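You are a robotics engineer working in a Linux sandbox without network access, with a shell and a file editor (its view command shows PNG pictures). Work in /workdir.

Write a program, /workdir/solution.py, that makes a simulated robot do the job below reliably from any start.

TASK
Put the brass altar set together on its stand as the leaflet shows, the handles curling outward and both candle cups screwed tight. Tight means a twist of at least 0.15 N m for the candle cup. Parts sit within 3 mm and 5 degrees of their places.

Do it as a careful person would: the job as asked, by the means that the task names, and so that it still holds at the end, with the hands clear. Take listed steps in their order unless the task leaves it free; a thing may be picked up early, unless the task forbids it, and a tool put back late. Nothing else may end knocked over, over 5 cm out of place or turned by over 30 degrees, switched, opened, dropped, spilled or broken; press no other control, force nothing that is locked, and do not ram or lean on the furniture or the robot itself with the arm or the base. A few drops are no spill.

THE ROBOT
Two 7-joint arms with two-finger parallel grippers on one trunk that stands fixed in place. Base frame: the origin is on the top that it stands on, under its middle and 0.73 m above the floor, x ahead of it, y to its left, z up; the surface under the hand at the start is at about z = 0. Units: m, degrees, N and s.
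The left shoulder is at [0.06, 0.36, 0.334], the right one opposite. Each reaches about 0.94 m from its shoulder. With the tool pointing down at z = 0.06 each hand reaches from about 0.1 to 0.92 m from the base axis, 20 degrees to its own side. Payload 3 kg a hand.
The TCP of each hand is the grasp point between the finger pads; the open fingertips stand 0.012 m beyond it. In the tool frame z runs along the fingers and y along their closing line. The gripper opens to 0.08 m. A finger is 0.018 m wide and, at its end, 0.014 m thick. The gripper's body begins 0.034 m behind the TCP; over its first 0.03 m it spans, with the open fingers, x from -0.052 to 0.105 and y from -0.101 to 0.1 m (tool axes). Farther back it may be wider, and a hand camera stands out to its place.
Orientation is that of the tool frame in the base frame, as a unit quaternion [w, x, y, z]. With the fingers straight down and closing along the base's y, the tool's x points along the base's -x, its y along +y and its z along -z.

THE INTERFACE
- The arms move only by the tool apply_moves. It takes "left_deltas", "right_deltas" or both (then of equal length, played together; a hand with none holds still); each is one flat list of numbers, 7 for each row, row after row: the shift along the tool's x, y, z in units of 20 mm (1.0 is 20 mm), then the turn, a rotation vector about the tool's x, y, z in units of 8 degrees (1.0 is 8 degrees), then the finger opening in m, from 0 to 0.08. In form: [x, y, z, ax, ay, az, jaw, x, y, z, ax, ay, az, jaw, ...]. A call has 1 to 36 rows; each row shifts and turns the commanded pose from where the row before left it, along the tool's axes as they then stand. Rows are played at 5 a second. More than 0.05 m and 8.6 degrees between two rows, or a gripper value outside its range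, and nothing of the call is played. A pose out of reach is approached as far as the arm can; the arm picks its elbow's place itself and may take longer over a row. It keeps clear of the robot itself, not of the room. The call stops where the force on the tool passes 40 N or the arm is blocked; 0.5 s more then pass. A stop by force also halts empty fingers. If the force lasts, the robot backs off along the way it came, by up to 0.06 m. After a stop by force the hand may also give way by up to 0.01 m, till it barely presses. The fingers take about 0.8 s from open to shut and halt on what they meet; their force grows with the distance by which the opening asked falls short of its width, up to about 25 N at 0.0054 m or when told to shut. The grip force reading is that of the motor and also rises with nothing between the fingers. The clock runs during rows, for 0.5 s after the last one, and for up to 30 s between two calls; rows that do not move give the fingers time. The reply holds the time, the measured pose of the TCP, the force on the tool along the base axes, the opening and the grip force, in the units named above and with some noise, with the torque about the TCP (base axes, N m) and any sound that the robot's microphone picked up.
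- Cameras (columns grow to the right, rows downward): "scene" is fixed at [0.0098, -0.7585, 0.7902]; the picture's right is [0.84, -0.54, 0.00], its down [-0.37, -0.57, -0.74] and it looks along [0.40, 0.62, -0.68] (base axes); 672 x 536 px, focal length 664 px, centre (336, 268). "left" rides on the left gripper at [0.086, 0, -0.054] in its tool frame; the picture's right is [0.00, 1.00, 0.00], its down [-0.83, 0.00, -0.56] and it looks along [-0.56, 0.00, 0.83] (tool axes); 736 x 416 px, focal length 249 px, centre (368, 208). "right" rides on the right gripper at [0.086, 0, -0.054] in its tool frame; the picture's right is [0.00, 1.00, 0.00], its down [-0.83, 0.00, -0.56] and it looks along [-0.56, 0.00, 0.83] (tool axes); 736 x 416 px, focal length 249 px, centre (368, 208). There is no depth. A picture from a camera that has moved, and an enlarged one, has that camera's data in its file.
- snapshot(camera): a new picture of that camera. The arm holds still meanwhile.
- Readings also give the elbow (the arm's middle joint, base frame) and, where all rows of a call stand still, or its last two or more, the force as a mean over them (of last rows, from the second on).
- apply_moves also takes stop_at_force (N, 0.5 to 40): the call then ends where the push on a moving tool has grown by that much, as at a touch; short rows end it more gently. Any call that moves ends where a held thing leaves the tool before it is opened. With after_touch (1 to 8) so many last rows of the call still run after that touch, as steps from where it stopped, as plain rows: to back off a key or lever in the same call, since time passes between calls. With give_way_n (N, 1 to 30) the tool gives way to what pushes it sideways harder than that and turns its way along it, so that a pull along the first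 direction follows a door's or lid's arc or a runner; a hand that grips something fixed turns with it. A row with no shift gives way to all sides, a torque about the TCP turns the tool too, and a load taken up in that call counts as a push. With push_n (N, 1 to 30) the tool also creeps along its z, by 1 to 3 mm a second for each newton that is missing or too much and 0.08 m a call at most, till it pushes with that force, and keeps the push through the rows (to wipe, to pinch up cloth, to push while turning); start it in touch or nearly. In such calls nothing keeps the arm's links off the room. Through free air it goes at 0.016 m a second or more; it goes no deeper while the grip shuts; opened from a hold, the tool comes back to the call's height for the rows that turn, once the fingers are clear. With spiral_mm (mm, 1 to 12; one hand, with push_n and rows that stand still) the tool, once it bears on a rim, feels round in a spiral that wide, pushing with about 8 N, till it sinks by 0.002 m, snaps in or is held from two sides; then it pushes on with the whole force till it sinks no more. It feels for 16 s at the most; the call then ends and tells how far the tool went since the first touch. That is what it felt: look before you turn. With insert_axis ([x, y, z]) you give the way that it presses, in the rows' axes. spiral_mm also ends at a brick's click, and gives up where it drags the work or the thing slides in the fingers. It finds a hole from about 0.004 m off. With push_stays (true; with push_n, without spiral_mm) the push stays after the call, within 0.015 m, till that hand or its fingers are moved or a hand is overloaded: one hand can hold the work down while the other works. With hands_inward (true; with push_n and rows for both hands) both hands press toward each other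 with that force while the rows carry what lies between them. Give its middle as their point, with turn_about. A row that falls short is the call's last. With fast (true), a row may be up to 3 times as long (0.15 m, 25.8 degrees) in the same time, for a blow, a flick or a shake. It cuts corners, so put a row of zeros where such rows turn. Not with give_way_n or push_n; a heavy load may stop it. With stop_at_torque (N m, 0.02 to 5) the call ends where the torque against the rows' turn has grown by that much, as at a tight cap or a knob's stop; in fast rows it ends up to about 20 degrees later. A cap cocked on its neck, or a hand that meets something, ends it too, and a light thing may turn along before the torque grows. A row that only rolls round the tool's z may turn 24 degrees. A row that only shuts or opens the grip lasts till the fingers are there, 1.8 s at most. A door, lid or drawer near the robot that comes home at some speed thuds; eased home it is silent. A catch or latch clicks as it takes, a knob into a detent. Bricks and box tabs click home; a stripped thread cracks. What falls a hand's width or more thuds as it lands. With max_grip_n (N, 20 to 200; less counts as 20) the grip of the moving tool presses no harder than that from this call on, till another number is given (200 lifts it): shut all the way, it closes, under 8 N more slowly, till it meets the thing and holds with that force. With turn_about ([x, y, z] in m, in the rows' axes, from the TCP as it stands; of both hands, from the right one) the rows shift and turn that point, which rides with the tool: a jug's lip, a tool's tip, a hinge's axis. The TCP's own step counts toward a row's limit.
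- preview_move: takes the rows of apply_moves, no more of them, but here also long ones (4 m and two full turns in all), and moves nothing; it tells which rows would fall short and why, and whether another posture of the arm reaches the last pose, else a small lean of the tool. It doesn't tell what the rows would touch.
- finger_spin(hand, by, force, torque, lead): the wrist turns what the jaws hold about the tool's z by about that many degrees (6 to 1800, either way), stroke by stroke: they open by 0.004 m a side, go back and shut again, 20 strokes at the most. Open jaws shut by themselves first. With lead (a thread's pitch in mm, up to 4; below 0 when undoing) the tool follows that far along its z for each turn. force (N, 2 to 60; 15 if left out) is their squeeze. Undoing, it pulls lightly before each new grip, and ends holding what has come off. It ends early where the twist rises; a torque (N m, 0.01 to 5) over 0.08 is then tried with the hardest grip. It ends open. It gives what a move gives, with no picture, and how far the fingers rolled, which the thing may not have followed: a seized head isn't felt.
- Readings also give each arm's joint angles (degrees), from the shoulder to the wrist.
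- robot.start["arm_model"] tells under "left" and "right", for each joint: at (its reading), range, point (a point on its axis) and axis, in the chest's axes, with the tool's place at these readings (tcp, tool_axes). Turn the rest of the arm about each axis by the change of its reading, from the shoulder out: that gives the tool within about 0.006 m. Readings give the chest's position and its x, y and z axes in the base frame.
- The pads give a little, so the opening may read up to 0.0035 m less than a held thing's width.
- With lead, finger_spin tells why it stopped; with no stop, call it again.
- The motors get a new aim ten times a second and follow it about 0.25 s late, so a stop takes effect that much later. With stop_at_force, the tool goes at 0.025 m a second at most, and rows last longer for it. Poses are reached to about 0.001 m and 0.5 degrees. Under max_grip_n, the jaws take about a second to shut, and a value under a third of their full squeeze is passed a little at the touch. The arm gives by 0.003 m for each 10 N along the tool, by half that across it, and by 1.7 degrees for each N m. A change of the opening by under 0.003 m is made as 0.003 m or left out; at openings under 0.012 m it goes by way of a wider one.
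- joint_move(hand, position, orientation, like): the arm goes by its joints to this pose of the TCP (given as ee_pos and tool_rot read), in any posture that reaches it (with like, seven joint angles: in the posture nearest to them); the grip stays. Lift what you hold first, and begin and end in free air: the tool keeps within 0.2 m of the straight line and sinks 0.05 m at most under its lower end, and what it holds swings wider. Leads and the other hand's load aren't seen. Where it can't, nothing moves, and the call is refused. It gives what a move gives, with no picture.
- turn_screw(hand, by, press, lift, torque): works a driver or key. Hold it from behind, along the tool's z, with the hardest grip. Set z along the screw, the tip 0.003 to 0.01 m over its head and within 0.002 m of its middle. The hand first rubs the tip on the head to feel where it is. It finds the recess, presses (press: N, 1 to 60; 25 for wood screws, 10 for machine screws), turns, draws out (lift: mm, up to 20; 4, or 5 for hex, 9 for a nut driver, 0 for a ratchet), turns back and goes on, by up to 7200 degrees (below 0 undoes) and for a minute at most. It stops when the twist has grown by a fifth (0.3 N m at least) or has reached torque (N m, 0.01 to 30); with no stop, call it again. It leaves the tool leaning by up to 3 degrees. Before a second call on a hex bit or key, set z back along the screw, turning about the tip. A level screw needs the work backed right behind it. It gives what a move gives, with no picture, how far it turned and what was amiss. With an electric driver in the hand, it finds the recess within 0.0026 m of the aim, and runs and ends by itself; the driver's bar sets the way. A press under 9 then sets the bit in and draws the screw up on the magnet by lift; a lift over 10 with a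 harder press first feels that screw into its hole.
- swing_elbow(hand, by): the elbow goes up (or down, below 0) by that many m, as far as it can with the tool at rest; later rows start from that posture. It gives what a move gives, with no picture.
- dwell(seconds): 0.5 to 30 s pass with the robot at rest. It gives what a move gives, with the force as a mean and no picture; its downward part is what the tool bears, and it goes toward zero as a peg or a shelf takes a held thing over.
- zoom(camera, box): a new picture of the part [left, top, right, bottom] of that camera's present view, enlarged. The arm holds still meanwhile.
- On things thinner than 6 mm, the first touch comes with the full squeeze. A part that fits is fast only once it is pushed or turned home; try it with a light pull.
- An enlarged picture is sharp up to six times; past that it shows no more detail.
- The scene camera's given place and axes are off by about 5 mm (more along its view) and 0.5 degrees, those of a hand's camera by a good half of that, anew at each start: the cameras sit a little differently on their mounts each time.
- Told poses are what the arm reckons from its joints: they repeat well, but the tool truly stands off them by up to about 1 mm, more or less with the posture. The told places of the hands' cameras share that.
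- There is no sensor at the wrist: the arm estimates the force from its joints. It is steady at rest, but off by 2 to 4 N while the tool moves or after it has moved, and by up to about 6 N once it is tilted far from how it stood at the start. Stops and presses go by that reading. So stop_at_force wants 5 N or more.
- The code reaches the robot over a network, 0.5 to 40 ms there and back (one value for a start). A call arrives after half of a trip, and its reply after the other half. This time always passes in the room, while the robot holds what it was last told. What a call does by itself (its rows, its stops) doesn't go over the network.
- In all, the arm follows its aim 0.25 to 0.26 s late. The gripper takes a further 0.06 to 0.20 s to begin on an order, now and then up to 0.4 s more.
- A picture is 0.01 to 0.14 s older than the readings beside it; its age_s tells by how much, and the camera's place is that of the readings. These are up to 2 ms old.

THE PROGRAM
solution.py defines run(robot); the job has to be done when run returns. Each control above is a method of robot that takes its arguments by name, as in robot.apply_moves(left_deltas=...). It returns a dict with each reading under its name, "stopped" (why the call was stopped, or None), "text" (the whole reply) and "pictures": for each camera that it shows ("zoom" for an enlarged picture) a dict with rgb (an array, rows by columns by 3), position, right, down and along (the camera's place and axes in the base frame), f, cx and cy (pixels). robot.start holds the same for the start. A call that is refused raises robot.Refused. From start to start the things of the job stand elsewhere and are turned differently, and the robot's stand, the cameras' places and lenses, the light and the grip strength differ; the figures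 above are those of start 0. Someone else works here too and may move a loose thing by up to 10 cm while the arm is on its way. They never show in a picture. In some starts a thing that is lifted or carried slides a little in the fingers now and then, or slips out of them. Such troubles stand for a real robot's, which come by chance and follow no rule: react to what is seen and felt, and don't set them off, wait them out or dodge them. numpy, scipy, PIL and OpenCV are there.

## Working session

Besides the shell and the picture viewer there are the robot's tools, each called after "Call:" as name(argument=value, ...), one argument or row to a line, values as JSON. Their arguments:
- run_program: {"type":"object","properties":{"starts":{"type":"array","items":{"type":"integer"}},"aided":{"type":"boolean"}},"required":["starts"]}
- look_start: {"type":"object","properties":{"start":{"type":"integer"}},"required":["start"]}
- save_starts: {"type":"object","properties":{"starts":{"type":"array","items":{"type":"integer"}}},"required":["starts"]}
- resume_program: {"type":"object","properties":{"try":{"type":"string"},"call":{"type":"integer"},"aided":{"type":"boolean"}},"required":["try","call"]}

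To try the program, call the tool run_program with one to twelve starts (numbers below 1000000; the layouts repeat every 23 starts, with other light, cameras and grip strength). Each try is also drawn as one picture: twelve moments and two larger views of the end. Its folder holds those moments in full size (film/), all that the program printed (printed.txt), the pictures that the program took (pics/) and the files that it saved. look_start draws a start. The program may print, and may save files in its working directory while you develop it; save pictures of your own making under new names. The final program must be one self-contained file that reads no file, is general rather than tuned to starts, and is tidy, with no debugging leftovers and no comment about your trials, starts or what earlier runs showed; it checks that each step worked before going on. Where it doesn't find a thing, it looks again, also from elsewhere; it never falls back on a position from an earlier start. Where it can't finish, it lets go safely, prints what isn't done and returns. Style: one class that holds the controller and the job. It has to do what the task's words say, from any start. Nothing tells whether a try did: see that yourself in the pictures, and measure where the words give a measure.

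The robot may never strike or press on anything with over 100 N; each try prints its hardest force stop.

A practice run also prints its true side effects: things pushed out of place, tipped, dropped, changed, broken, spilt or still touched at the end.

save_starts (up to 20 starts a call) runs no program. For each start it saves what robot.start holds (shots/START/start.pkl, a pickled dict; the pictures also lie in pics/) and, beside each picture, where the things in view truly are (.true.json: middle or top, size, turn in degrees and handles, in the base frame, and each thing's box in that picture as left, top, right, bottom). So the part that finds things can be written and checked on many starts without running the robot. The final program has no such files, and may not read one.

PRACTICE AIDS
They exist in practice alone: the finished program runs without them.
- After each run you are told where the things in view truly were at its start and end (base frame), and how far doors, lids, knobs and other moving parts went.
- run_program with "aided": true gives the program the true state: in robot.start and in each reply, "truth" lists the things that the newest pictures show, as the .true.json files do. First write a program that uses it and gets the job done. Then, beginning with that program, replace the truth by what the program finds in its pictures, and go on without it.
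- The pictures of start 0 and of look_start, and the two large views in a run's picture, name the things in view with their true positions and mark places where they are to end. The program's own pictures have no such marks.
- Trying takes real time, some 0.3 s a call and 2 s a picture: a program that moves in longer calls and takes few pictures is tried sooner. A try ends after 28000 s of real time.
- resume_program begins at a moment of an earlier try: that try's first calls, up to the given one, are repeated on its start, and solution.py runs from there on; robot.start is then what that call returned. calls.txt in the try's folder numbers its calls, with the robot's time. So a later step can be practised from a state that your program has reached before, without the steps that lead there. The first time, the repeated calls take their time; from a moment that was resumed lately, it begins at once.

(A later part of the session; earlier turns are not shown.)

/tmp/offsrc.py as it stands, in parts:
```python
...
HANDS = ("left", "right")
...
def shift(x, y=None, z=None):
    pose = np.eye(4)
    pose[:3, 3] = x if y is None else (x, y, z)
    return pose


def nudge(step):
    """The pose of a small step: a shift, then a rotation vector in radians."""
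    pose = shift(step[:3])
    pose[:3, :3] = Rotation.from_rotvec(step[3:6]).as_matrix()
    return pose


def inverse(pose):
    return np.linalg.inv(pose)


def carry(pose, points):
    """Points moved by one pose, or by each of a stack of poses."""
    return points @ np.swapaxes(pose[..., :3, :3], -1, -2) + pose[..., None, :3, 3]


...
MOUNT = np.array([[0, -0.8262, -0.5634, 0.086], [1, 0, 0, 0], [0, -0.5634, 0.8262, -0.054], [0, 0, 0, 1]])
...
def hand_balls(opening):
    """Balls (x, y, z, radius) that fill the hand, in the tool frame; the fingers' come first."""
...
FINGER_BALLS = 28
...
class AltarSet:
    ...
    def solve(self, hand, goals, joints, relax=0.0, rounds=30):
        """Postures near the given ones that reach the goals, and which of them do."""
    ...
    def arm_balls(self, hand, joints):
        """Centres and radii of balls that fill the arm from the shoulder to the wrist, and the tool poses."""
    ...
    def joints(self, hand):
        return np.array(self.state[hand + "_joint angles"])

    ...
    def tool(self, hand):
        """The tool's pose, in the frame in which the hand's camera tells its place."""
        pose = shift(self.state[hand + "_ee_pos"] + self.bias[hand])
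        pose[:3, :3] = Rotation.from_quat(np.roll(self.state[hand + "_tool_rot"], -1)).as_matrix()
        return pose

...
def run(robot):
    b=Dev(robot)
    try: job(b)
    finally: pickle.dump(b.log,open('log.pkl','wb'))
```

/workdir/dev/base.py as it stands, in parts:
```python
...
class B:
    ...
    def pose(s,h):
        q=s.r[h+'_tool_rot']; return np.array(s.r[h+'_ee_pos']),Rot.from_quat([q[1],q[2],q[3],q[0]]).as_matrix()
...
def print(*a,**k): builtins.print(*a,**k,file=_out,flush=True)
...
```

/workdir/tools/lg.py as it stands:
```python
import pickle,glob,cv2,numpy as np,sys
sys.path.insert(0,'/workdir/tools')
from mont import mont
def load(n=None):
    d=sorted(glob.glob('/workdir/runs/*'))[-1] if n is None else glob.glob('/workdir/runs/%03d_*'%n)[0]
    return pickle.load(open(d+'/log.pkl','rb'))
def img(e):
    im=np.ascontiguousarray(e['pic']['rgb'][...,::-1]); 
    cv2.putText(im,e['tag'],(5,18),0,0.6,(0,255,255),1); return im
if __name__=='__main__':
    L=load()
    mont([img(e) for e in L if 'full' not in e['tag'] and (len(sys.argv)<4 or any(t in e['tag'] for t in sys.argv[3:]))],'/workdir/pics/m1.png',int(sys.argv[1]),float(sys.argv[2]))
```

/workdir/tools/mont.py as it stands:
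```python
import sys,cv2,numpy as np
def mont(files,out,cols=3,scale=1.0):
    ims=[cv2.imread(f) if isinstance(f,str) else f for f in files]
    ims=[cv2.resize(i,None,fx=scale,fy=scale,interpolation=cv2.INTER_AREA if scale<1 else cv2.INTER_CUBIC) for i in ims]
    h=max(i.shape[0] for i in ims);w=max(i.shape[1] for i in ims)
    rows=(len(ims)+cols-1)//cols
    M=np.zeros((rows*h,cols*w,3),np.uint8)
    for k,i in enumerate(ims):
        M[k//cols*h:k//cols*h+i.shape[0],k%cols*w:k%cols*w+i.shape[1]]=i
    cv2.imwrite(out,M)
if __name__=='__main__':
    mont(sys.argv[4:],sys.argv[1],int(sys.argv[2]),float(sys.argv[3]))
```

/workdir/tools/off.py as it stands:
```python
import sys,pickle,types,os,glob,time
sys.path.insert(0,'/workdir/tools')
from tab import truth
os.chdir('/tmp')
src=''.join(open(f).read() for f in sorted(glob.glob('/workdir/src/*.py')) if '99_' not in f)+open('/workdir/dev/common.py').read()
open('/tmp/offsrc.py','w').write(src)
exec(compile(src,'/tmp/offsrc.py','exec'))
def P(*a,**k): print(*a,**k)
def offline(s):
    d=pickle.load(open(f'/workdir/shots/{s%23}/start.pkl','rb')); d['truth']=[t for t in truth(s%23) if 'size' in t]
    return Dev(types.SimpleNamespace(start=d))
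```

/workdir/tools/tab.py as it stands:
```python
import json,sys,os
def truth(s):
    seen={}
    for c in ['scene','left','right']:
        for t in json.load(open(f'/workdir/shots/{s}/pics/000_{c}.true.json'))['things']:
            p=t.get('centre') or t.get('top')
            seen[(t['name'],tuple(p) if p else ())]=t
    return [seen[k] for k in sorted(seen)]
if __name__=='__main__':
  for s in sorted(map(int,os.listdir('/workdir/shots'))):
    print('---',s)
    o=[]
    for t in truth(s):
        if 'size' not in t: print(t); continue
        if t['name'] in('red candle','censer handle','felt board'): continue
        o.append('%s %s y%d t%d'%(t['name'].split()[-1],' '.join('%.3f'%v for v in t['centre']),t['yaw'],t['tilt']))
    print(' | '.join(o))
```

View /workdir/start0/pics/000_scene.png

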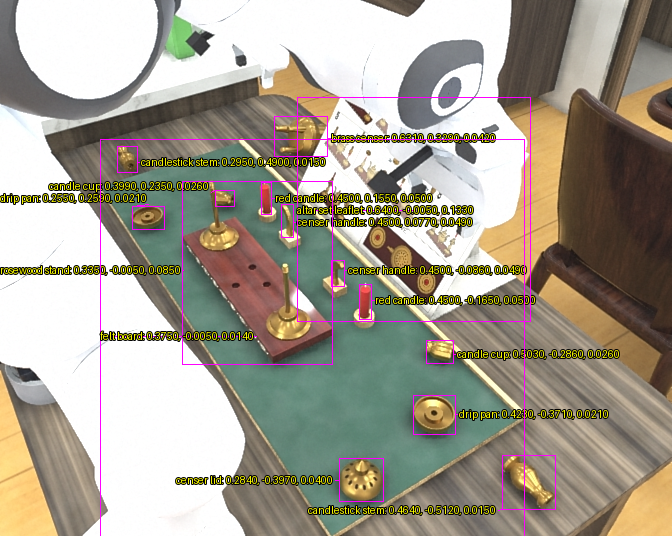

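```bash
cd /workdir && python3 -c "
import sys; sys.path.insert(0,'tools')
from lg import *
for n in (5,7,8,9):
    L=load(n); print(n,[(e['tag'],e['cam'],int(e['pic']['f'])) for e in L])
L=load(5)
mont([img(e) for e in L if 'full' not in e['tag']],'pics/m1.png',4,0.6)
print(L[3]['truth'])
print({k:(v if k!='rgb' else v.shape) for k,v in L[3]['pic'].items()})
"; python3 tools/tab.py | head -60
```

```text
5 [('censer_side', 'left', 744), ('censer_side_full', 'left', 248), ('censer_ob', 'left', 675), ('censer_ob_full', 'left', 248), ('censer_top', 'left', 867), ('censer_top_full', 'left', 248), ('censer_front', 'left', 802), ('censer_front_full', 'left', 248), ('stem_side', 'left', 508), ('cup_top', 'left', 1418), ('cup_top_full', 'left', 248), ('pan_top', 'left', 949), ('pan_top_full', 'left', 248), ('rod_side', 'left', 533), ('rod_side_full', 'left', 248), ('rod_tip', 'left', 1488), ('holes', 'left', 862), ('holes_full', 'left', 248), ('rod_top', 'left', 772), ('lid_side', 'right', 1005), ('lid_side_full', 'right', 248), ('lid_top', 'right', 1005), ('lid_top_full', 'right', 248), ('pan_side', 'right', 1418), ('pan_side_full', 'right', 248), ('pan_ob', 'right', 1173), ('pan_ob_full', 'right', 248), ('cup_a', 'right', 1990), ('cup_a_full', 'right', 248), ('cup_b', 'right', 1327), ('cup_b_full', 'right', 248), ('handle_side', 'right', 810), ('handle_side_full', 'right', 248), ('candle_side', 'right', 941)]
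7 [('handle_b', 'left', 979), ('handle_c', 'left', 1377)]
8 [('handle_pre_full', 'right', 417), ('handle_held_full', 'right', 248), ('handle_held', 'right', 427), ('handle_y', 'left', 1245), ('handle_x', 'left', 1245), ('stem_pre_full', 'right', 390), ('stem_held_full', 'right', 248), ('stem_held', 'right', 469), ('stem_y', 'left', 2250), ('stem_x', 'left', 2250), ('red candle_pre_full', 'right', 468), ('red candle_held_full', 'right', 248), ('red candle_held', 'right', 469), ('red candle_y', 'left', 1635), ('red candle_x', 'left', 1635)]
9 [('cal_full', 'left', 497), ('cal1_full', 'left', 248), ('cal_full', 'left', 432), ('cal_full', 'left', 663), ('cal_full', 'left', 550), ('cal_full', 'left', 499), ('cal_full', 'left', 547), ('cal_full', 'left', 499), ('cal_full', 'left', 497), ('cal_full', 'left', 500), ('cal_full', 'left', 499), ('cal_full', 'left', 497), ('stem_top', 'left', 974), ('handle_a', 'left', 1150), ('censer_a', 'left', 693), ('censer_b', 'left', 608), ('cal_full', 'right', 499), ('cal1_full', 'right', 248), ('cal_full', 'right', 432), ('cal_full', 'right', 663), ('cal_full', 'right', 547), ('cal_full', 'right', 497), ('cal_full', 'right', 547), ('cal_full', 'right', 497), ('cal_full', 'right', 497), ('cal_full', 'right', 497), ('cal_full', 'right', 500), ('cal_full', 'right', 497), ('stem_top', 'right', 974), ('stem_ob', 'right', 976), ('handle_a', 'right', 1150)]
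[{'name': 'brass censer', 'centre': [0.47, 0.395, 0.064], 'size': [0.111, 0.082, 0.103], 'yaw': -90.0, 'tilt': 0, 'foot_top_z': [0.012, 0.115]}, {'name': 'censer handle', 'centre': [0.45, 0.077, 0.049], 'size': [0.029, 0.006, 0.07], 'yaw': 90.0, 'tilt': 0, 'foot_top_z': [0.014, 0.084]}, {'name': 'censer handle', 'centre': [0.45, -0.087, 0.049], 'size': [0.029, 0.006, 0.07], 'yaw': -90.0, 'tilt': 0, 'foot_top_z': [0.014, 0.084]}, {'name': 'censer lid', 'centre': [0.324, -0.409, 0.04], 'size': [0.056, 0.056, 0.055], 'yaw': 94.0, 'tilt': 0, 'foot_top_z': [0.012, 0.067]}, {'name': 'candlestick stem', 'centre': [0.297, 0.39, 0.045], 'size': [0.033, 0.033, 0.066], 'yaw': 129.0, 'tilt': 0, 'foot_top_z': [0.012, 0.078]}, {'name': 'drip pan', 'centre': [0.25, 0.284, 0.021], 'size': [0.056, 0.056, 0.018], 'yaw': 105.0, 'tilt': 0, 'foot_top_z': [0.012, 0.03]}, {'name': 'red candle', 'centre': [0.45, 0.155, 0.05], 'size': [0.016, 0.016, 0.075], 'yaw': -90.0, 'tilt': 0, 'foot_top_z': [0.012, 0.087]}, {'name': 'candlestick stem', 'centre': [0.483, -0.232, 0.045], 'size': [0.033, 0.033, 0.066], 'yaw': -15.0, 'tilt': 0, 'foot_top_z': [0.012, 0.078]}, {'name': 'drip pan', 'centre': [0.407, -0.402, 0.021], 'size': [0.056, 0.056, 0.018], 'yaw': 98.0, 'tilt': 0, 'foot_top_z': [0.012, 0.03]}, {'name': 'red candle', 'centre': [0.45, -0.165, 0.05], 'size': [0.016, 0.016, 0.075], 'yaw': -90.0, 'tilt': 0, 'foot_top_z': [0.012, 0.087]}, {'name': 'candle cup', 'centre': [0.387, 0.412, 0.026], 'size': [0.028, 0.028, 0.036], 'yaw': -170.0, 'tilt': 90, 'foot_top_z': [0.012, 0.04]}, {'name': 'candle cup', 'centre': [0.39, -0.254, 0.026], 'size': [0.028, 0.028, 0.036], 'yaw': 43.0, 'tilt': 90, 'foot_top_z': [0.012, 0.04]}]
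{'position': array([0.384 , 0.5416, 0.2052]), 'right': array([ 0.8682,  0.4962, -0.0066]), 'down': array([ 0.3232, -0.5554,  0.7662]), 'along': array([ 0.3766, -0.6673, -0.6426]), 'f': 248.8, 'cx': 368.0, 'cy': 208.0, 'age_s': 0.03, 'rgb': (416, 736, 3)}
--- 0
leaflet 0.640 -0.005 0.133 y-90 t0 | censer 0.631 0.329 0.042 y97 t109 | cup 0.399 0.235 0.026 y43 t90 | cup 0.503 -0.286 0.026 y39 t90 | stem 0.295 0.490 0.015 y175 t90 | stem 0.464 -0.512 0.015 y0 t90 | lid 0.284 -0.397 0.040 y67 t0 | pan 0.255 0.259 0.021 y28 t0 | pan 0.423 -0.371 0.021 y-177 t0 | stand 0.335 -0.005 0.085 y-90 t0
--- 1
leaflet 0.643 0.083 0.133 y-90 t0 | censer 0.618 0.360 0.042 y-113 t109 | cup 0.419 0.400 0.026 y4 t90 | cup 0.438 -0.364 0.014 y-152 t90 | stem 0.343 0.299 0.045 y64 t0 | stem 0.410 -0.393 0.015 y-1 t90 | lid 0.310 -0.148 0.040 y-54 t0 | pan 0.291 0.387 0.021 y-136 t0 | pan 0.383 -0.240 0.021 y-104 t0 | stand 0.335 0.095 0.085 y-90 t0
--- 2
leaflet 0.640 -0.005 0.133 y-90 t0 | censer 0.470 0.395 0.064 y-90 t0 | cup 0.387 0.412 0.026 y-170 t90 | cup 0.390 -0.254 0.026 y43 t90 | stem 0.297 0.390 0.045 y129 t0 | stem 0.483 -0.232 0.045 y-15 t0 | lid 0.324 -0.409 0.040 y94 t0 | pan 0.250 0.284 0.021 y105 t0 | pan 0.407 -0.402 0.021 y98 t0 | stand 0.335 -0.005 0.085 y-90 t0
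--- 3
{'name': 'herb spinner crank', 'centre': [0.453, 0.885, 0.248], 'handles': [[0.445, 0.885, 0.26]], 'moves': 'turns', 'axis': [0.0, 0.0, 1.0], 'pivot': [0.49, 0.885, 0.23], 'now': -0.0, 'shut_open': [0.0, 360.0]}
leaflet 0.592 0.127 0.133 y-90 t0 | censer 0.374 0.522 0.064 y-158 t0 | cup 0.344 0.400 0.026 y-49 t90 | cup 0.454 -0.191 0.026 y-24 t90 | stem 0.216 0.373 0.045 y-78 t0 | stem 0.403 -0.251 0.045 y43 t0 | lid 0.219 -0.101 0.040 y70 t0 | pan 0.242 0.509 0.021 y-84 t0 | pan 0.426 -0.130 0.021 y-80 t0 | stand 0.285 0.145 0.085 y-90 t0
--- 4
leaflet 0.640 -0.005 0.133 y-90 t0 | censer 0.475 0.351 0.064 y122 t0 | cup 0.379 0.255 0.026 y-109 t90 | cup 0.396 -0.229 0.026 y61 t90 | stem 0.234 -0.011 0.045 y-174 t0 | stem 0.506 -0.353 0.045 y-87 t0 | lid 0.327 -0.373 0.040 y-134 t0 | pan 0.325 0.382 0.021 y-176 t0 | pan 0.432 -0.387 0.021 y-96 t0 | stand 0.335 -0.005 0.085 y-90 t0
--- 5
leaflet 0.640 0.045 0.133 y-90 t0 | censer 0.672 0.336 0.042 y70 t109 | cup 0.464 0.458 0.026 y68 t90 | cup 0.484 -0.346 0.026 y-85 t90 | stem 0.349 0.293 0.045 y-137 t0 | stem 0.483 -0.184 0.045 y122 t0 | lid 0.343 -0.175 0.040 y-24 t0 | pan 0.285 0.423 0.021 y-140 t0 | pan 0.403 -0.314 0.021 y123 t0 | stand 0.335 0.045 0.085 y-90 t0
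--- 6
leaflet 0.640 -0.005 0.133 y-90 t0 | censer 0.473 0.270 0.064 y-90 t0 | cup 0.399 0.258 0.026 y-32 t90 | cup 0.511 -0.266 0.026 y-80 t90 | stem 0.241 -0.106 0.045 y-76 t0 | stem 0.481 -0.429 0.045 y40 t0 | lid 0.327 -0.407 0.040 y-41 t0 | pan 0.321 0.370 0.021 y39 t0 | pan 0.501 -0.337 0.022 y-23 t3 | stand 0.335 -0.005 0.085 y-90 t0
--- 7
leaflet 0.643 0.090 0.133 y-91 t0 | censer 0.440 0.338 0.064 y93 t0 | cup 0.432 -0.199 0.026 y-11 t90 | cup 0.432 0.478 0.026 y7 t90 | stem 0.233 0.382 0.045 y-73 t0 | stem 0.623 -0.152 0.015 y86 t90 | pan 0.326 0.481 0.021 y-13 t0 | pan 0.505 -0.294 0.022 y22 t3
--- 8
{'name': 'herb spinner crank', 'centre': [0.453, 0.885, 0.248], 'handles': [[0.445, 0.885, 0.26]], 'moves': 'turns', 'axis': [0.0, 0.0, 1.0], 'pivot': [0.49, 0.885, 0.23], 'now': -0.0, 'shut_open': [0.0, 360.0]}
leaflet 0.593 0.115 0.133 y-90 t0 | censer 0.369 0.686 0.042 y140 t109 | cup 0.365 -0.256 0.026 y18 t90 | cup 0.415 0.521 0.026 y-85 t90 | stem 0.188 0.461 0.045 y78 t0 | stem 0.317 -0.157 0.045 y-141 t0 | pan 0.222 0.376 0.021 y-89 t0 | pan 0.455 -0.226 0.022 y54 t3 | stand 0.285 0.145 0.085 y-90 t0
--- 9
leaflet 0.640 -0.005 0.133 y-90 t0 | censer 0.473 0.270 0.064 y-90 t0 | cup 0.419 0.386 0.026 y58 t90 | cup 0.440 -0.384 0.026 y-124 t90 | stem 0.330 0.215 0.045 y-90 t0 | stem 0.357 -0.298 0.045 y-30 t0 | lid 0.353 -0.391 0.040 y-97 t0 | pan 0.279 0.289 0.021 y-35 t0 | pan 0.476 -0.231 0.021 y171 t0 | stand 0.335 -0.005 0.085 y-90 t0
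--- 10
leaflet 0.640 -0.005 0.133 y-90 t0 | censer 0.478 0.315 0.064 y92 t0 | cup 0.366 0.261 0.026 y3 t90 | cup 0.413 -0.237 0.026 y-111 t90 | stem 0.271 0.195 0.045 y155 t0 | stem 0.510 -0.298 0.045 y-142 t0 | lid 0.316 -0.428 0.040 y14 t0 | pan 0.327 0.378 0.021 y-2 t0 | pan 0.411 -0.334 0.021 y-78 t0 | stand 0.335 -0.005 0.085 y-90 t0
--- 11
leaflet 0.640 0.095 0.133 y-90 t0 | censer 0.393 0.342 0.064 y-153 t0 | cup 0.462 -0.132 0.026 y-142 t90 | cup 0.477 0.470 0.026 y63 t90 | stem 0.248 0.279 0.045 y154 t0 | stem 0.397 -0.156 0.045 y30 t0 | lid 0.295 -0.125 0.040 y65 t0 | pan 0.314 0.535 0.017 y51 t31 | pan 0.467 -0.228 0.021 y180 t0 | stand 0.335 0.095 0.085 y-90 t0
--- 12
leaflet 0.637 0.140 0.133 y-89 t0 | censer 0.618 0.387 0.042 y-112 t109 | cup 0.380 -0.282 0.026 y-8 t90 | cup 0.440 0.537 0.026 y179 t90 | stem 0.330 0.365 0.045 y-90 t0 | stem 0.473 -0.253 0.045 y174 t0 | lid 0.246 -0.125 0.040 y119 t0 | pan 0.271 0.477 0.021 y-40 t0 | pan 0.359 -0.159 0.021 y-110 t0 | stand 0.335 0.145 0.085 y-90 t0
--- 13
leaflet 0.640 -0.005 0.133 y-90 t0 | censer 0.373 0.369 0.064 y143 t0 | cup 0.390 -0.492 0.014 y93 t90 | cup 0.486 0.418 0.026 y-135 t90 | stem 0.347 0.252 0.045 y38 t0 | stem 0.471 -0.312 0.045 y48 t0 | lid 0.317 -0.382 0.040 y97 t0 | pan 0.245 0.271 0.021 y51 t0 | pan 0.393 -0.326 0.021 y-7 t0 | stand 0.335 -0.005 0.085 y-90 t0
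--- 14
leaflet 0.641 0.128 0.133 y-90 t0 | censer 0.441 0.401 0.064 y89 t0 | cup 0.365 0.549 0.014 y111 t90 | cup 0.405 -0.366 0.014 y-78 t90 | stem 0.287 0.509 0.045 y-131 t0 | stem 0.462 -0.140 0.045 y134 t0 | lid 0.231 -0.139 0.040 y5 t0 | pan 0.312 0.345 0.021 y71 t0 | pan 0.360 -0.135 0.021 y115 t0 | stand 0.335 0.095 0.085 y-90 t0
--- 15
leaflet 0.642 0.027 0.133 y-90 t0 | censer 0.485 0.385 0.064 y70 t0 | cup 0.370 0.434 0.026 y171 t90 | cup 0.379 -0.284 0.026 y-114 t90 | stem 0.254 0.399 0.045 y32 t0 | stem 0.359 -0.226 0.045 y-38 t0 | lid 0.310 -0.402 0.034 y139 t33 | pan 0.266 0.333 0.021 y-84 t0 | pan 0.447 -0.349 0.021 y-2 t0 | stand 0.335 0.045 0.085 y-90 t0
--- 16
leaflet 0.640 0.095 0.133 y-90 t0 | censer 0.479 0.442 0.064 y64 t0 | cup 0.368 -0.175 0.026 y174 t90 | cup 0.372 0.433 0.026 y23 t90 | stem 0.274 0.487 0.045 y153 t0 | stem 0.453 -0.141 0.045 y-169 t0 | lid 0.298 -0.138 0.040 y-49 t0 | pan 0.256 0.335 0.021 y124 t0 | pan 0.497 -0.245 0.021 y-81 t0 | stand 0.335 0.095 0.085 y-90 t0
--- 17
leaflet 0.640 0.145 0.133 y-90 t0 | censer 0.448 0.423 0.064 y3 t0 | cup 0.327 0.617 0.014 y-47 t90 | cup 0.375 -0.304 0.014 y-176 t90 | stem 0.317 0.456 0.045 y-67 t0 | stem 0.499 -0.213 0.045 y80 t0 | lid 0.286 -0.113 0.040 y-96 t0 | pan 0.262 0.377 0.021 y106 t0 | pan 0.409 -0.203 0.021 y-27 t0 | stand 0.335 0.145 0.085 y-90 t0
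--- 18
leaflet 0.640 -0.005 0.133 y-90 t0 | censer 0.485 0.356 0.064 y-8 t0 | cup 0.405 0.235 0.026 y-65 t90 | cup 0.497 -0.402 0.026 y-16 t90 | stem 0.245 -0.077 0.045 y136 t0 | stem 0.437 -0.278 0.045 y-93 t0 | lid 0.327 -0.376 0.040 y-55 t0 | pan 0.262 0.291 0.021 y-98 t0 | pan 0.506 -0.290 0.022 y88 t3 | stand 0.335 -0.005 0.085 y-90 t0
--- 19
leaflet 0.590 0.095 0.133 y-90 t0 | censer 0.615 0.397 0.042 y75 t109 | cup 0.375 0.562 0.014 y38 t90 | cup 0.394 -0.317 0.026 y76 t90 | stem 0.221 0.407 0.045 y-74 t0 | stem 0.458 -0.285 0.045 y36 t0 | lid 0.207 -0.134 0.040 y145 t0 | pan 0.213 0.476 0.021 y5 t0 | pan 0.414 -0.214 0.021 y85 t0 | stand 0.285 0.095 0.085 y-90 t0
--- 20
leaflet 0.640 0.095 0.133 y-90 t0 | censer 0.434 0.393 0.064 y14 t0 | cup 0.379 -0.375 0.014 y-101 t90 | cup 0.557 0.392 0.014 y76 t90 | stem 0.305 0.483 0.045 y174 t0 | stem 0.464 -0.324 0.045 y-130 t0 | lid 0.265 -0.145 0.040 y-138 t0 | pan 0.233 0.339 0.021 y-81 t0 | pan 0.434 -0.141 0.021 y155 t0 | stand 0.335 0.095 0.085 y-90 t0
--- 21
leaflet 0.640 0.145 0.133 y-90 t0 | censer 0.628 0.518 0.042 y111 t109 | cup 0.390 -0.147 0.026 y88 t90 | cup 0.456 0.603 0.018 y95 t180 | stem 0.294 0.353 0.045 y-94 t0 | stem 0.482 -0.215 0.045 y81 t0 | lid 0.326 -0.150 0.040 y167 t0 | pan 0.250 0.439 0.021 y-120 t0 | pan 0.459 -0.293 0.017 y71 t35 | stand 0.335 0.145 0.085 y-90 t0
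--- 22
leaflet 0.641 -0.001 0.133 y-90 t0 | censer 0.453 0.255 0.064 y148 t0 | cup 0.408 -0.249 0.026 y-126 t90 | cup 0.450 0.364 0.026 y-157 t90 | stem 0.321 0.270 0.045 y-14 t0 | stem 0.492 -0.378 0.045 y-16 t0 | lid 0.320 -0.412 0.040 y78 t0 | pan 0.320 0.369 0.021 y25 t0 | pan 0.452 -0.454 0.011 y-78 t11 | stand 0.335 -0.005 0.085 y-90 t0
--- 23
leaflet 0.640 -0.005 0.133 y-90 t0 | censer 0.631 0.329 0.042 y97 t109 | cup 0.399 0.235 0.026 y43 t90 | cup 0.503 -0.286 0.026 y39 t90 | stem 0.295 0.490 0.015 y175 t90 | stem 0.464 -0.512 0.015 y0 t90 | lid 0.284 -0.397 0.040 y67 t0 | pan 0.255 0.259 0.021 y28 t0 | pan 0.423 -0.371 0.021 y-177 t0 | stand 0.335 -0.005 0.085 y-90 t0
--- 24
leaflet 0.643 0.083 0.133 y-90 t0 | censer 0.618 0.360 0.042 y-113 t109 | cup 0.419 0.400 0.026 y4 t90 | cup 0.438 -0.364 0.014 y-152 t90 | stem 0.343 0.299 0.045 y64 t0 | stem 0.410 -0.393 0.015 y-1 t90 | lid 0.310 -0.148 0.040 y-54 t0 | pan 0.291 0.387 0.021 y-136 t0 | pan 0.383 -0.240 0.021 y-104 t0 | stand 0.335 0.095 0.085 y-90 t0
--- 25
leaflet 0.640 -0.005 0.133 y-90 t0 | censer 0.470 0.395 0.064 y-90 t0 | cup 0.387 0.412 0.026 y-170 t90 | cup 0.390 -0.254 0.026 y43 t90 | stem 0.297 0.390 0.045 y129 t0 | stem 0.483 -0.232 0.045 y-15 t0 | lid 0.324 -0.409 0.040 y94 t0 | pan 0.250 0.284 0.021 y105 t0 | pan 0.407 -0.402 0.021 y98 t0 | stand 0.335 -0.005 0.085 y-90 t0
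--- 46
leaflet 0.640 -0.005 0.133 y-90 t0 | censer 0.631 0.329 0.042 y97 t109 | cup 0.399 0.235 0.026 y43 t90 | cup 0.503 -0.286 0.026 y39 t90 | stem 0.295 0.490 0.015 y175 t90 | lid 0.284 -0.397 0.040 y67 t0 | pan 0.255 0.259 0.021 y28 t0 | stand 0.335 -0.005 0.085 y-90 t0
--- 47
leaflet 0.643 0.083 0.133 y-90 t0 | censer 0.618 0.360 0.042 y-113 t109 | cup 0.419 0.400 0.026 y4 t90 | cup 0.438 -0.364 0.014 y-152 t90 | stem 0.343 0.299 0.045 y64 t0 | stem 0.410 -0.393 0.015 y-1 t90 | lid 0.310 -0.148 0.040 y-54 t0 | pan 0.291 0.387 0.021 y-136 t0 | pan 0.383 -0.240 0.021 y-104 t0 | stand 0.335 0.095 0.085 y-90 t0
```

View /workdir/pics/m1.png

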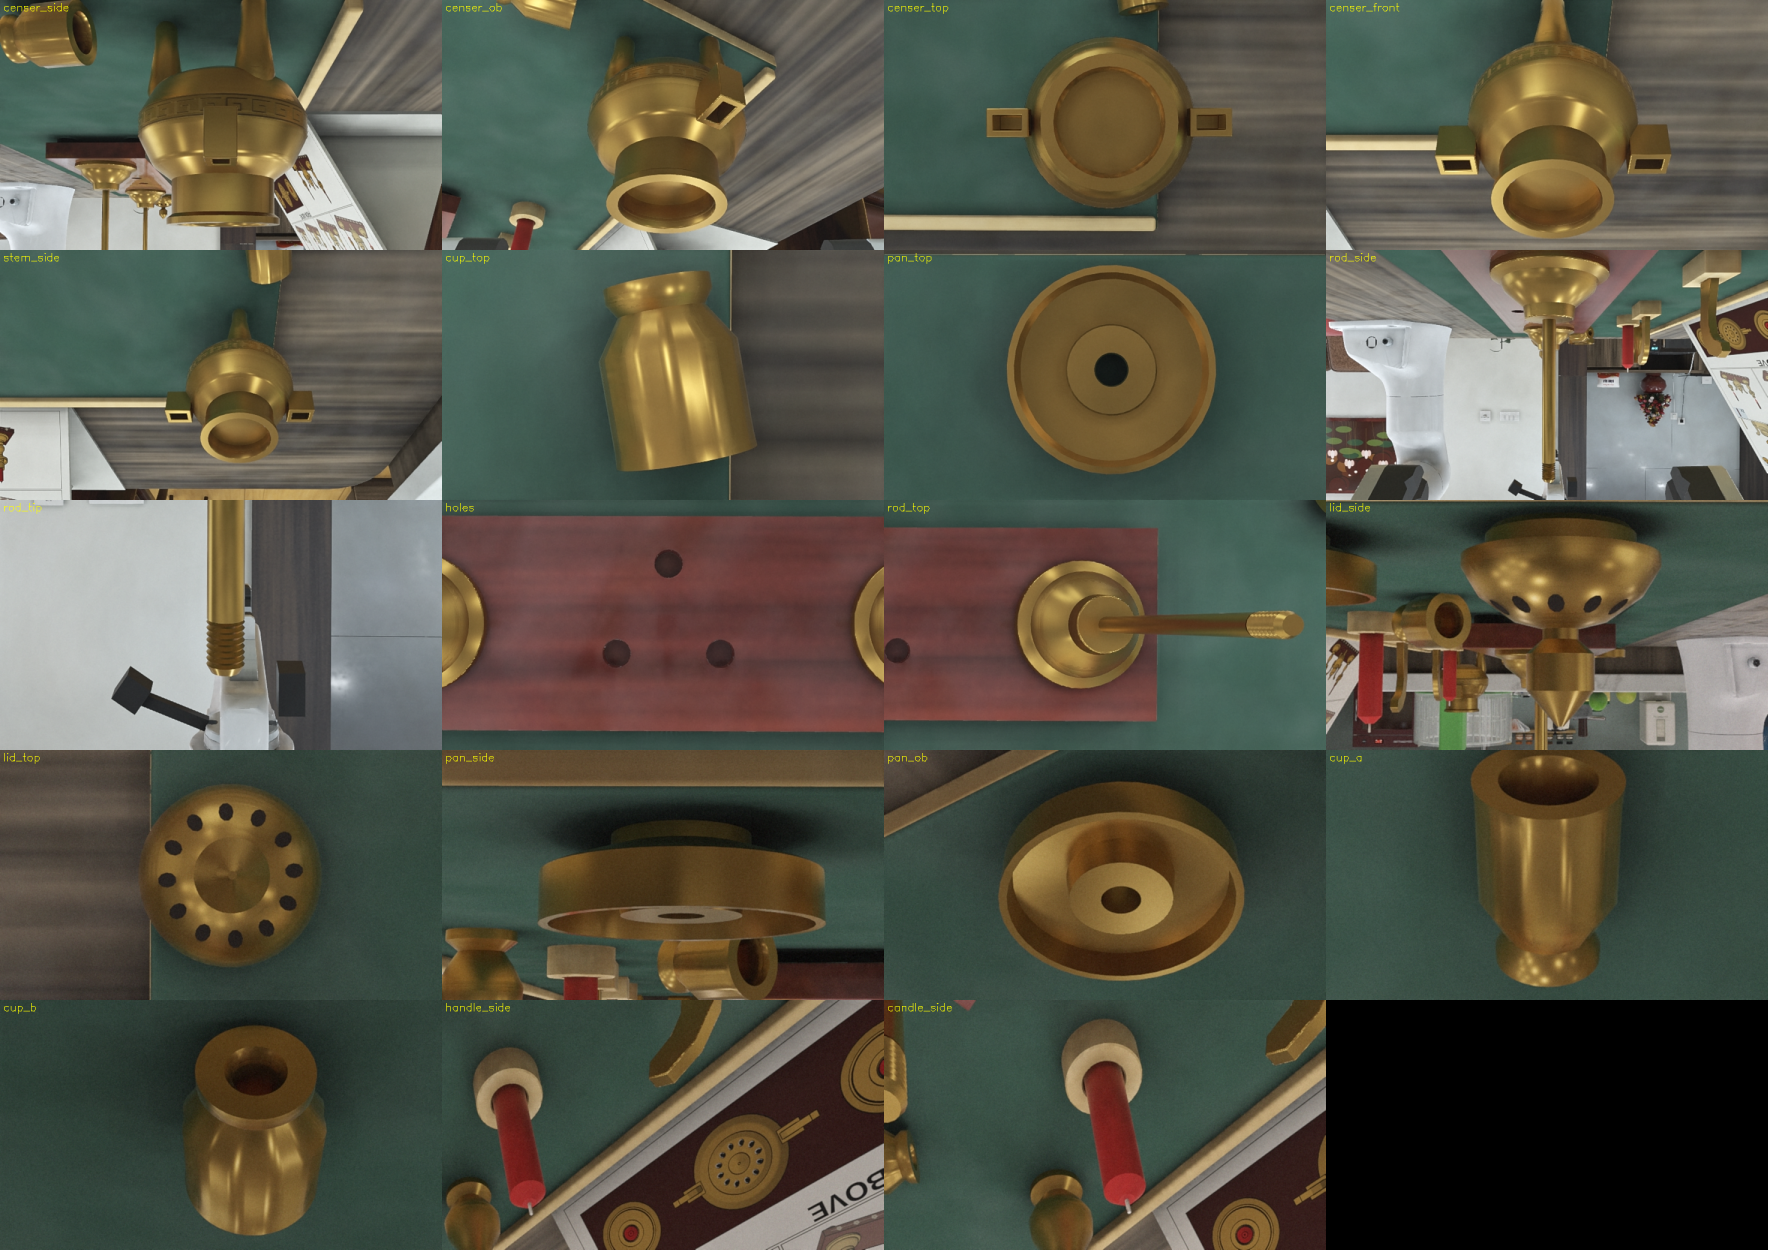

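```bash
cd /workdir && cat > src/20_shapes.py <<'EOF'


# ---------------------------------------------------------------- the parts
# A shape is a list of convex pieces, each given by its corner points. A part's z runs up from its foot.

def lathe(profile, x=0.0, y=0.0):
    """The pieces of a turned body, from its profile of (radius, height) in mm."""
    profile = np.array(profile, float)
    steps = np.diff(profile, axis=0)
    hollows = 1 + np.flatnonzero(steps[:-1, 0] * steps[1:, 1] < steps[:-1, 1] * steps[1:, 0])
    angles = np.linspace(0, 2 * np.pi, 48 if profile[:, 0].max() > 20 else 32, endpoint=False)
    runs = [profile[a:b + 1] for a, b in zip([0, *hollows], [*hollows, len(profile)])]
    return [np.concatenate([np.c_[x + r * np.cos(angles), y + r * np.sin(angles), np.full(len(angles), z)]
                            for r, z in run]) / 1000 for run in runs if run[-1, 1] > run[0, 1]]


def plate(corners, thickness):
    """A piece from its corners (y, z) and its thickness along x, in mm."""
    return np.array([(x, y, z) for y, z in corners for x in (-thickness / 2, thickness / 2)]) / 1000


ROD_Y, ROD_TOP, COLLAR, STAND_TOP = 0.125, 0.145, 0.051, 0.023
FEET = [(29 * np.cos(a), 29 * np.sin(a)) for a in np.radians((60, 180, 300))]
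PROFILES = {
    "stand": [(33.5, 23), (33.5, 27), (27, 29), (24, 36), (14, 44), (14, 51), (3.9, 51), (3.9, 142.5), (2.5, 145)],
    "censer": [(20, 25), (34, 33), (41, 45), (41, 55), (35, 70), (25, 79), (25, 99), (27.5, 99), (27.5, 103)],
    "leg": [(5.75, 0), (5.75, 10), (7.5, 24), (9, 36)],
    "lid": [(20, 0), (21.5, 2), (21.5, 6), (28, 6), (28, 11), (23, 19), (13, 26), (5, 27.5), (5, 31), (9.5, 35),
            (9.5, 45), (1, 55)],
    "stem": [(14, 0), (14, 4), (9.7, 8), (15, 15), (17, 23), (16, 31), (9.4, 44), (8.7, 56), (12, 60), (12, 66)],
    "pan": [(14, 0), (14, 4), (28, 7), (28, 18)],
    "cup": [(10.7, 0), (10.7, 3.5), (8.8, 6), (14, 14), (14, 36)],
    "candle": [(6, 0), (8, 3), (8, 70), (3, 75)],
}
HANDLE_RUNGS = [((-7.5, 12), (7.5, 12)), ((-6.3, 28), (5.3, 29)), ((-6.8, 40), (4.7, 41)), ((-2, 58), (7.5, 51)),
                ((6, 66), (12.5, 56.5)), ((17.5, 69.5), (18, 58.5)), ((23, 65), (21.5, 59.5))]


def build_shapes():
    shapes = {kind: lathe(PROFILES[kind]) for kind in ("censer", "lid", "stem", "pan", "cup", "candle")}
    shapes["stand"] = [piece for side in (-1, 1) for piece in lathe(PROFILES["stand"], y=side * 1000 * ROD_Y)]
    shapes["censer"] += [piece for x, y in FEET for piece in lathe(PROFILES["leg"], x, y)]
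    shapes["censer"] += [plate([(side * y, z) for y in (36.5, 55.5) for z in (52, 75)], 13) for side in (-1, 1)]
    shapes["handle"] = [plate([(-6, 0), (6, 0), (6, 12), (-6, 12)], 6)]
    shapes["handle"] += [plate(a + b, 6) for a, b in zip(HANDLE_RUNGS, HANDLE_RUNGS[1:])]
    return shapes


SHAPES = build_shapes()
BULK = {}
BALLS = {}
EOF
cat > src/40_see.py <<'EOF'

    # ------------------------------------------------------------ seeing

    def view_of(self, hand, picture):
        """A picture with its camera's pose, its colour measures and the balls of the robot that may hide things."""
        told = shift(picture["position"])
        told[:3, :3] = Rotation.from_matrix(np.c_[picture["right"], picture["down"], picture["along"]]).as_matrix()
        rgb = cv2.GaussianBlur(picture["rgb"].astype(np.float32), (0, 0), 0.7)
        logs = np.log(rgb + 6)
        balls = []
        for arm in HANDS:
            own = hand_balls(self.width(arm))
            centres, radii, _ = self.arm_balls(arm, self.joints(arm))
            own[:, :3] = carry(self.tool(arm), own[:, :3])
            balls += [own[:FINGER_BALLS]] if arm == hand else [own]
            balls += [np.c_[centres[0], radii + 0.015][:8 if arm == hand else None]]
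        return dict(hand=hand, tool=told @ inverse(MOUNT), pose=told @ inverse(MOUNT) @ self.mount[hand],
                    f=picture["f"], centre=np.array([picture["cx"], picture["cy"]]) - 0.5, rgb=rgb,
                    yellow=logs[..., 1] - logs[..., 2], red=logs[..., 0] - logs[..., 1], balls=np.concatenate(balls))

    @staticmethod
    def project(view, points):
        """The pixels and the depths of points."""
        local = (points - view["pose"][:3, 3]) @ view["pose"][:3, :3]
        depth = np.maximum(local[..., 2], 0.01)
        return np.clip(view["f"] * local[..., :2] / depth[..., None] + view["centre"], -2e4, 2e4), depth

    @staticmethod
    def sample(image, pixels, outside=0.0):
        pixels = pixels.astype(np.float32)
        return cv2.remap(image, pixels[..., 0], pixels[..., 1], cv2.INTER_LINEAR, borderValue=(outside,) * 3)

    def paint(self, view, kind, pose, mask=None):
        """Adds a part's silhouette to a mask."""
        mask = np.zeros(view["red"].shape, np.uint8) if mask is None else mask
        for piece in SHAPES[kind]:
            pixels, depth = self.project(view, carry(pose, piece))
            if depth.min() > 0.01:
                cv2.fillConvexPoly(mask, cv2.convexHull(np.round(pixels * 8).astype(np.int32)), 255, shift=3)
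        return mask

    def cover(self, view, others, depth):
        """The mask of what a view can't tell about a part at some depth: other parts, and the robot in front."""
        mask = np.zeros(view["red"].shape, np.uint8)
        for other in others:
            self.paint(view, other["kind"], other["pose"], mask)
        pixels, depths = self.project(view, view["balls"][:, :3])
        for pixel, distance, radius in zip(pixels, depths, view["balls"][:, 3]):
            if radius + 0.01 < distance < depth + radius + 0.02:
                size = view["f"] * (radius + 0.002) / distance
                cv2.circle(mask, np.round(pixel).astype(int).tolist(), int(size), 255, -1)
        return mask

    def outline(self, view, kind, pose, hidden):
        """Points of a part (in its own frame) on its visible outline, and the outline's normals in the picture."""
        points, normals = [], []
        spacing = max(2.5, 0.0008 * view["f"] / self.project(view, pose[:3, 3])[1])
        for piece in SHAPES[kind]:
            pixels = self.project(view, carry(pose, piece))[0]
            hull = cv2.convexHull(pixels.astype(np.float32), returnPoints=False)[:, 0]
            after = np.roll(hull, -1)
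            edges = pixels[after] - pixels[hull]
            lengths = np.linalg.norm(edges, axis=1) + 1e-9
            ends = np.cumsum(lengths)
            marks = np.arange(spacing / 2, min(ends[-1], 6000), spacing)
            i = np.searchsorted(ends, marks)
            rest = ((ends[i] - marks) / lengths[i])[:, None]
            points.append(piece[hull[i]] * rest + piece[after[i]] * (1 - rest))
            normals.append(edges[i, ::-1] * (1, -1) / lengths[i, None])
        points, normals = np.concatenate(points), np.concatenate(normals)
        if not len(points):
            return points, normals
        across = self.project(view, carry(pose, points))[0][:, None] + normals[:, None] * np.array([[-3], [2], [4]])
        keep = (self.sample(hidden, across, 255).max(1) < 64)
        keep &= self.sample(self.paint(view, kind, pose), across[:, 1:]).max(1) < 128
        return points[keep], normals[keep]

    def edges(self, view, kind, pixels, normals, reach):
        """How far along each normal the part's colour ends, in pixels, and how clear that edge is (0 to 1)."""
        stride = max(1.0, reach / 8)
        marks = np.arange(-11, 12) * stride
        tint = self.sample(view["red" if kind == "candle" else "yellow"],
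                           pixels[:, None] + normals[:, None] * marks[:, None], np.nan)
        tint = np.clip(tint, 0.15, 1.3 if kind == "candle" else 0.75)
        drop = np.nan_to_num(ndimage.correlate1d(tint, np.array([1, 1, 1, 0, -1, -1, -1]) / 3, axis=1)[:, 3:-3])
        marks = marks[3:-3]
        best = (drop * np.exp(-0.5 * (marks / (1.5 * reach)) ** 2)).argmax(1)
        clear = np.clip(drop[np.arange(len(best)), best] / 0.12 - 0.6, 0, 1)
        offsets = marks[best]
        if stride == 1:
            near = offsets[:, None] + np.arange(-3.5, 4, 0.5)
            colours = self.sample(view["rgb"], pixels[:, None] + normals[:, None] * near[..., None])
            change = colours[:, :-2] - colours[:, 2:]
            change = np.maximum((change * (colours[:, 1] - colours[:, -2])[:, None]).sum(2), 0)
            weights = np.maximum(change - 0.5 * change.max(1, keepdims=True), 0) + 1e-9
            offsets = (weights * near[:, 1:-1]).sum(1) / weights.sum(1)
        return offsets, clear

    def fit(self, bodies, views, others=(), reach=0.005, calibrate=False):
        """Moves bodies till their outlines lie on the edges in the views.

        A body has a kind, a pose and a doubt: six spreads of that pose, along and about the base axes, or a
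        covariance. It gets a match (the share of its outline that lies on an edge), a count of outline points and a
        spread (the covariance that is left). Every view but the first may stand a little off its told place.
        """
        views = [dict(view) for view in views]
        first = 6 * len(bodies)
        size = first + 3 * len(views) + 6
        prior = np.zeros((size, size))
        for i, body in enumerate(bodies):
            doubt = np.asarray(body["doubt"])
            prior[6 * i:6 * i + 6, 6 * i:6 * i + 6] = np.linalg.inv(doubt if doubt.ndim == 2 else np.diag(doubt ** 2))
        spreads = [1e-5] * 3 + [5e-4] * (3 * len(views) - 3) + ([0.004] * 3 + [0.01] * 3 if calibrate else [1e-7] * 6)
        prior[first:, first:] = np.diag(np.array(spreads) ** -2.0)
        total = np.zeros(size)
        schedule = np.geomspace(reach, 0.0008, 6).tolist() + [0.0008] * 2
        for turn_number, width in enumerate(schedule):
            rows, errors, clears, scales, owners = [], [], [], [], []
            for j, view in enumerate(views):
                if turn_number in (0, 3, 6):
                    view["hidden"] = [self.cover(view, [b for b in (*bodies, *others) if b is not body],
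                                                 self.project(view, body["pose"][:3, 3])[1]) for body in bodies]
                for i, body in enumerate(bodies):
                    points, normals = self.outline(view, body["kind"], body["pose"], view["hidden"][i])
                    if len(points) < 3:
                        continue
                    points = carry(body["pose"], points)
                    pixels, depth = self.project(view, points)
                    pixel_size = depth / view["f"]
                    offsets, clear = self.edges(view, body["kind"], pixels, normals, max(3, width / pixel_size.mean()))
                    slope = (normals * (pixels - view["centre"])).sum(1) / view["f"]
                    local = np.c_[normals, -slope]
                    push = local @ view["pose"][:3, :3].T
                    row = np.zeros((len(points), size))
                    row[:, 6 * i:6 * i + 6] = np.c_[push, np.cross(points - body["pose"][:3, 3], push)]
                    row[:, first + 3 * j:first + 3 * j + 3] = -push
                    row[:, -6:] = -np.c_[local, np.cross(carry(inverse(view["pose"]), points), local)]
                    rows.append(row)
                    errors.append(offsets * pixel_size)
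                    clears.append(clear)
                    scales.append(np.maximum(0.0002, 0.6 * pixel_size))
                    owners.append(np.full(len(points), i))
            if not rows:
                for body in bodies:
                    body.update(match=0.0, count=0, spread=np.eye(6))
                return np.eye(4)
            rows, errors, clears, scales, owners = map(np.concatenate, (rows, errors, clears, scales, owners))
            step = np.zeros(size)
            for slack in (1.0, 0.5, 0.3, 0.25, 0.25):
                tolerance = np.maximum(scales, slack * width)
                weights = clears / (1 + ((errors - rows @ step) / tolerance) ** 2) ** 2 / (4 * scales + width / 2) ** 2
                normal = prior + rows.T @ (rows * weights[:, None])
                step = np.linalg.solve(normal, rows.T @ (weights * errors) - prior @ total)
            total += step
            for i, body in enumerate(bodies):
                place = body["pose"][:3, 3]
                body["pose"] = shift(place) @ nudge(step[6 * i:6 * i + 6]) @ shift(-place) @ body["pose"]
            for j, view in enumerate(views):
                view["pose"] = shift(step[first + 3 * j:first + 3 * j + 3]) @ view["pose"] @ nudge(step[-6:])
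        covariance = np.linalg.inv(normal)
        good = (clears > 0.3) & (np.abs(errors - rows @ step) < 0.0002 + 1.5 * scales)
        for i, body in enumerate(bodies):
            mine = owners == i
            body.update(match=good[mine].sum() / (mine.sum() + 1), count=mine.sum(),
                        spread=covariance[6 * i:6 * i + 6, 6 * i:6 * i + 6])
        self.last_views, self.last_total = views, total
        return nudge(total[-6:])
EOF
cat >> tools/off.py <<'EOF'
from lg import load
from mont import mont
def mkview(b,e):
    b.state=e['read']; b.tag=e['tag']; return b.view_of(e['cam'],e['pic'])
def overlay(b,view,bodies,others=()):
    im=np.ascontiguousarray(view['rgb'][...,::-1]).clip(0,255).astype(np.uint8)
    for body in bodies:
        hid=b.cover(view,[o for o in (*bodies,*others) if o is not body],b.project(view,body['pose'][:3,3])[1])
        p,n=b.outline(view,body['kind'],body['pose'],hid)
        if len(p)<3: continue
        uv,d=b.project(view,carry(body['pose'],p))
        o,c=b.edges(view,body['kind'],uv,n,8)
        for a,nn,oo,cc in zip(uv,n,o,c):
            cv2.circle(im,(a*8).round().astype(int).tolist(),6,(255,255,0) if cc>.3 else (0,0,255),-1,cv2.LINE_AA,3)
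            if cc>.3: cv2.line(im,(a*8).round().astype(int).tolist(),((a+nn*oo*5)*8).round().astype(int).tolist(),(255,0,255),1,cv2.LINE_AA,3)
    return im
EOF
cat > /tmp/t1.py <<'EOF'
exec(open('/workdir/tools/off.py').read())
b=offline(0); L=load(9)
ims=[]
for hand in HANDS:
    E=[e for e in L if e['tag']=='cal_full' and e['cam']==hand]
    for it in range(3):
        V=[mkview(b,e) for e in E]
        if it==0: st=dict(kind='stand',pose=shift(.335,-.005,.012),doubt=[.01,.01,.01,.02,.02,.05])
        t=time.time(); m=b.fit([st],V,reach=.008 if it==0 else .002,calibrate=True); b.mount[hand]=b.mount[hand]@m
        d=inverse(MOUNT)@b.mount[hand]
        print(hand,'%.1fs'%(time.time()-t),st['pose'][:3,3]*1000,Rotation.from_matrix(st['pose'][:3,:3]).as_rotvec(degrees=True),st['match'],st['count'],'mount',d[:3,3]*1000,Rotation.from_matrix(d[:3,:3]).as_rotvec(degrees=True))
    print((b.last_total[6:-6].reshape(-1,3)*1000).round(2).T)
    ims+=[overlay(b,v,[st]) for v in b.last_views[:3]]
mont(ims,'/workdir/pics/m1.png',2,1.0)
EOF
python3 /tmp/t1.py
```

```text
left 0.3s [335.3466  -6.3178  13.2859] [ 0.0408 -0.4137 -0.2277] 0.7026785714285714 3359 mount [-0.9059 -0.7322 -4.6416] [0.0417 0.0989 0.022 ]
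left 0.3s [335.4375  -6.3059  13.336 ] [ 0.0264 -0.449  -0.192 ] 0.7044642857142858 3359 mount [-1.2507 -0.5296 -4.8613] [0.0794 0.1565 0.0009]
left 0.3s [335.443   -6.2967  13.3192] [ 0.0291 -0.4509 -0.1698] 0.7023809523809523 3359 mount [-1.3583 -0.5147 -4.8708] [ 0.0835  0.1745 -0.0182]
[[ 0.    0.02  0.01  0.06 -0.14 -0.29 -0.07 -0.08 -0.    0.17  0.19]
 [-0.   -0.01 -0.02  0.14 -0.01 -0.02 -0.06  0.04  0.15  0.25 -0.29]
 [ 0.   -0.06  0.07 -0.03  0.07  0.07  0.06 -0.21 -0.04 -0.02 -0.07]]
right 0.3s [336.675   -3.1455  14.295 ] [ 0.0438 -0.3416  0.1157] 0.6795785559343043 3226 mount [ 0.6743  1.7195 -2.9681] [-0.2812 -0.1578  0.0258]
right 0.3s [336.7232  -3.1318  14.4466] [ 0.0428 -0.3635  0.1082] 0.6787484510532837 3227 mount [ 0.9329  1.7816 -3.1786] [-0.2813 -0.1968  0.0378]
right 0.3s [336.7247  -3.1324  14.4611] [ 0.0434 -0.3636  0.0901] 0.6810157943635801 3228 mount [ 1.0167  1.7786 -3.188 ] [-0.2824 -0.211   0.0537]
[[ 0.    0.    0.14 -0.03 -0.16 -0.19 -0.06 -0.08  0.02  0.17  0.09]
 [-0.    0.15 -0.03 -0.07  0.08  0.03 -0.06  0.13  0.01 -0.06 -0.11]
 [ 0.   -0.07  0.09  0.06 -0.06  0.02  0.01 -0.07  0.   -0.03 -0.01]]
```

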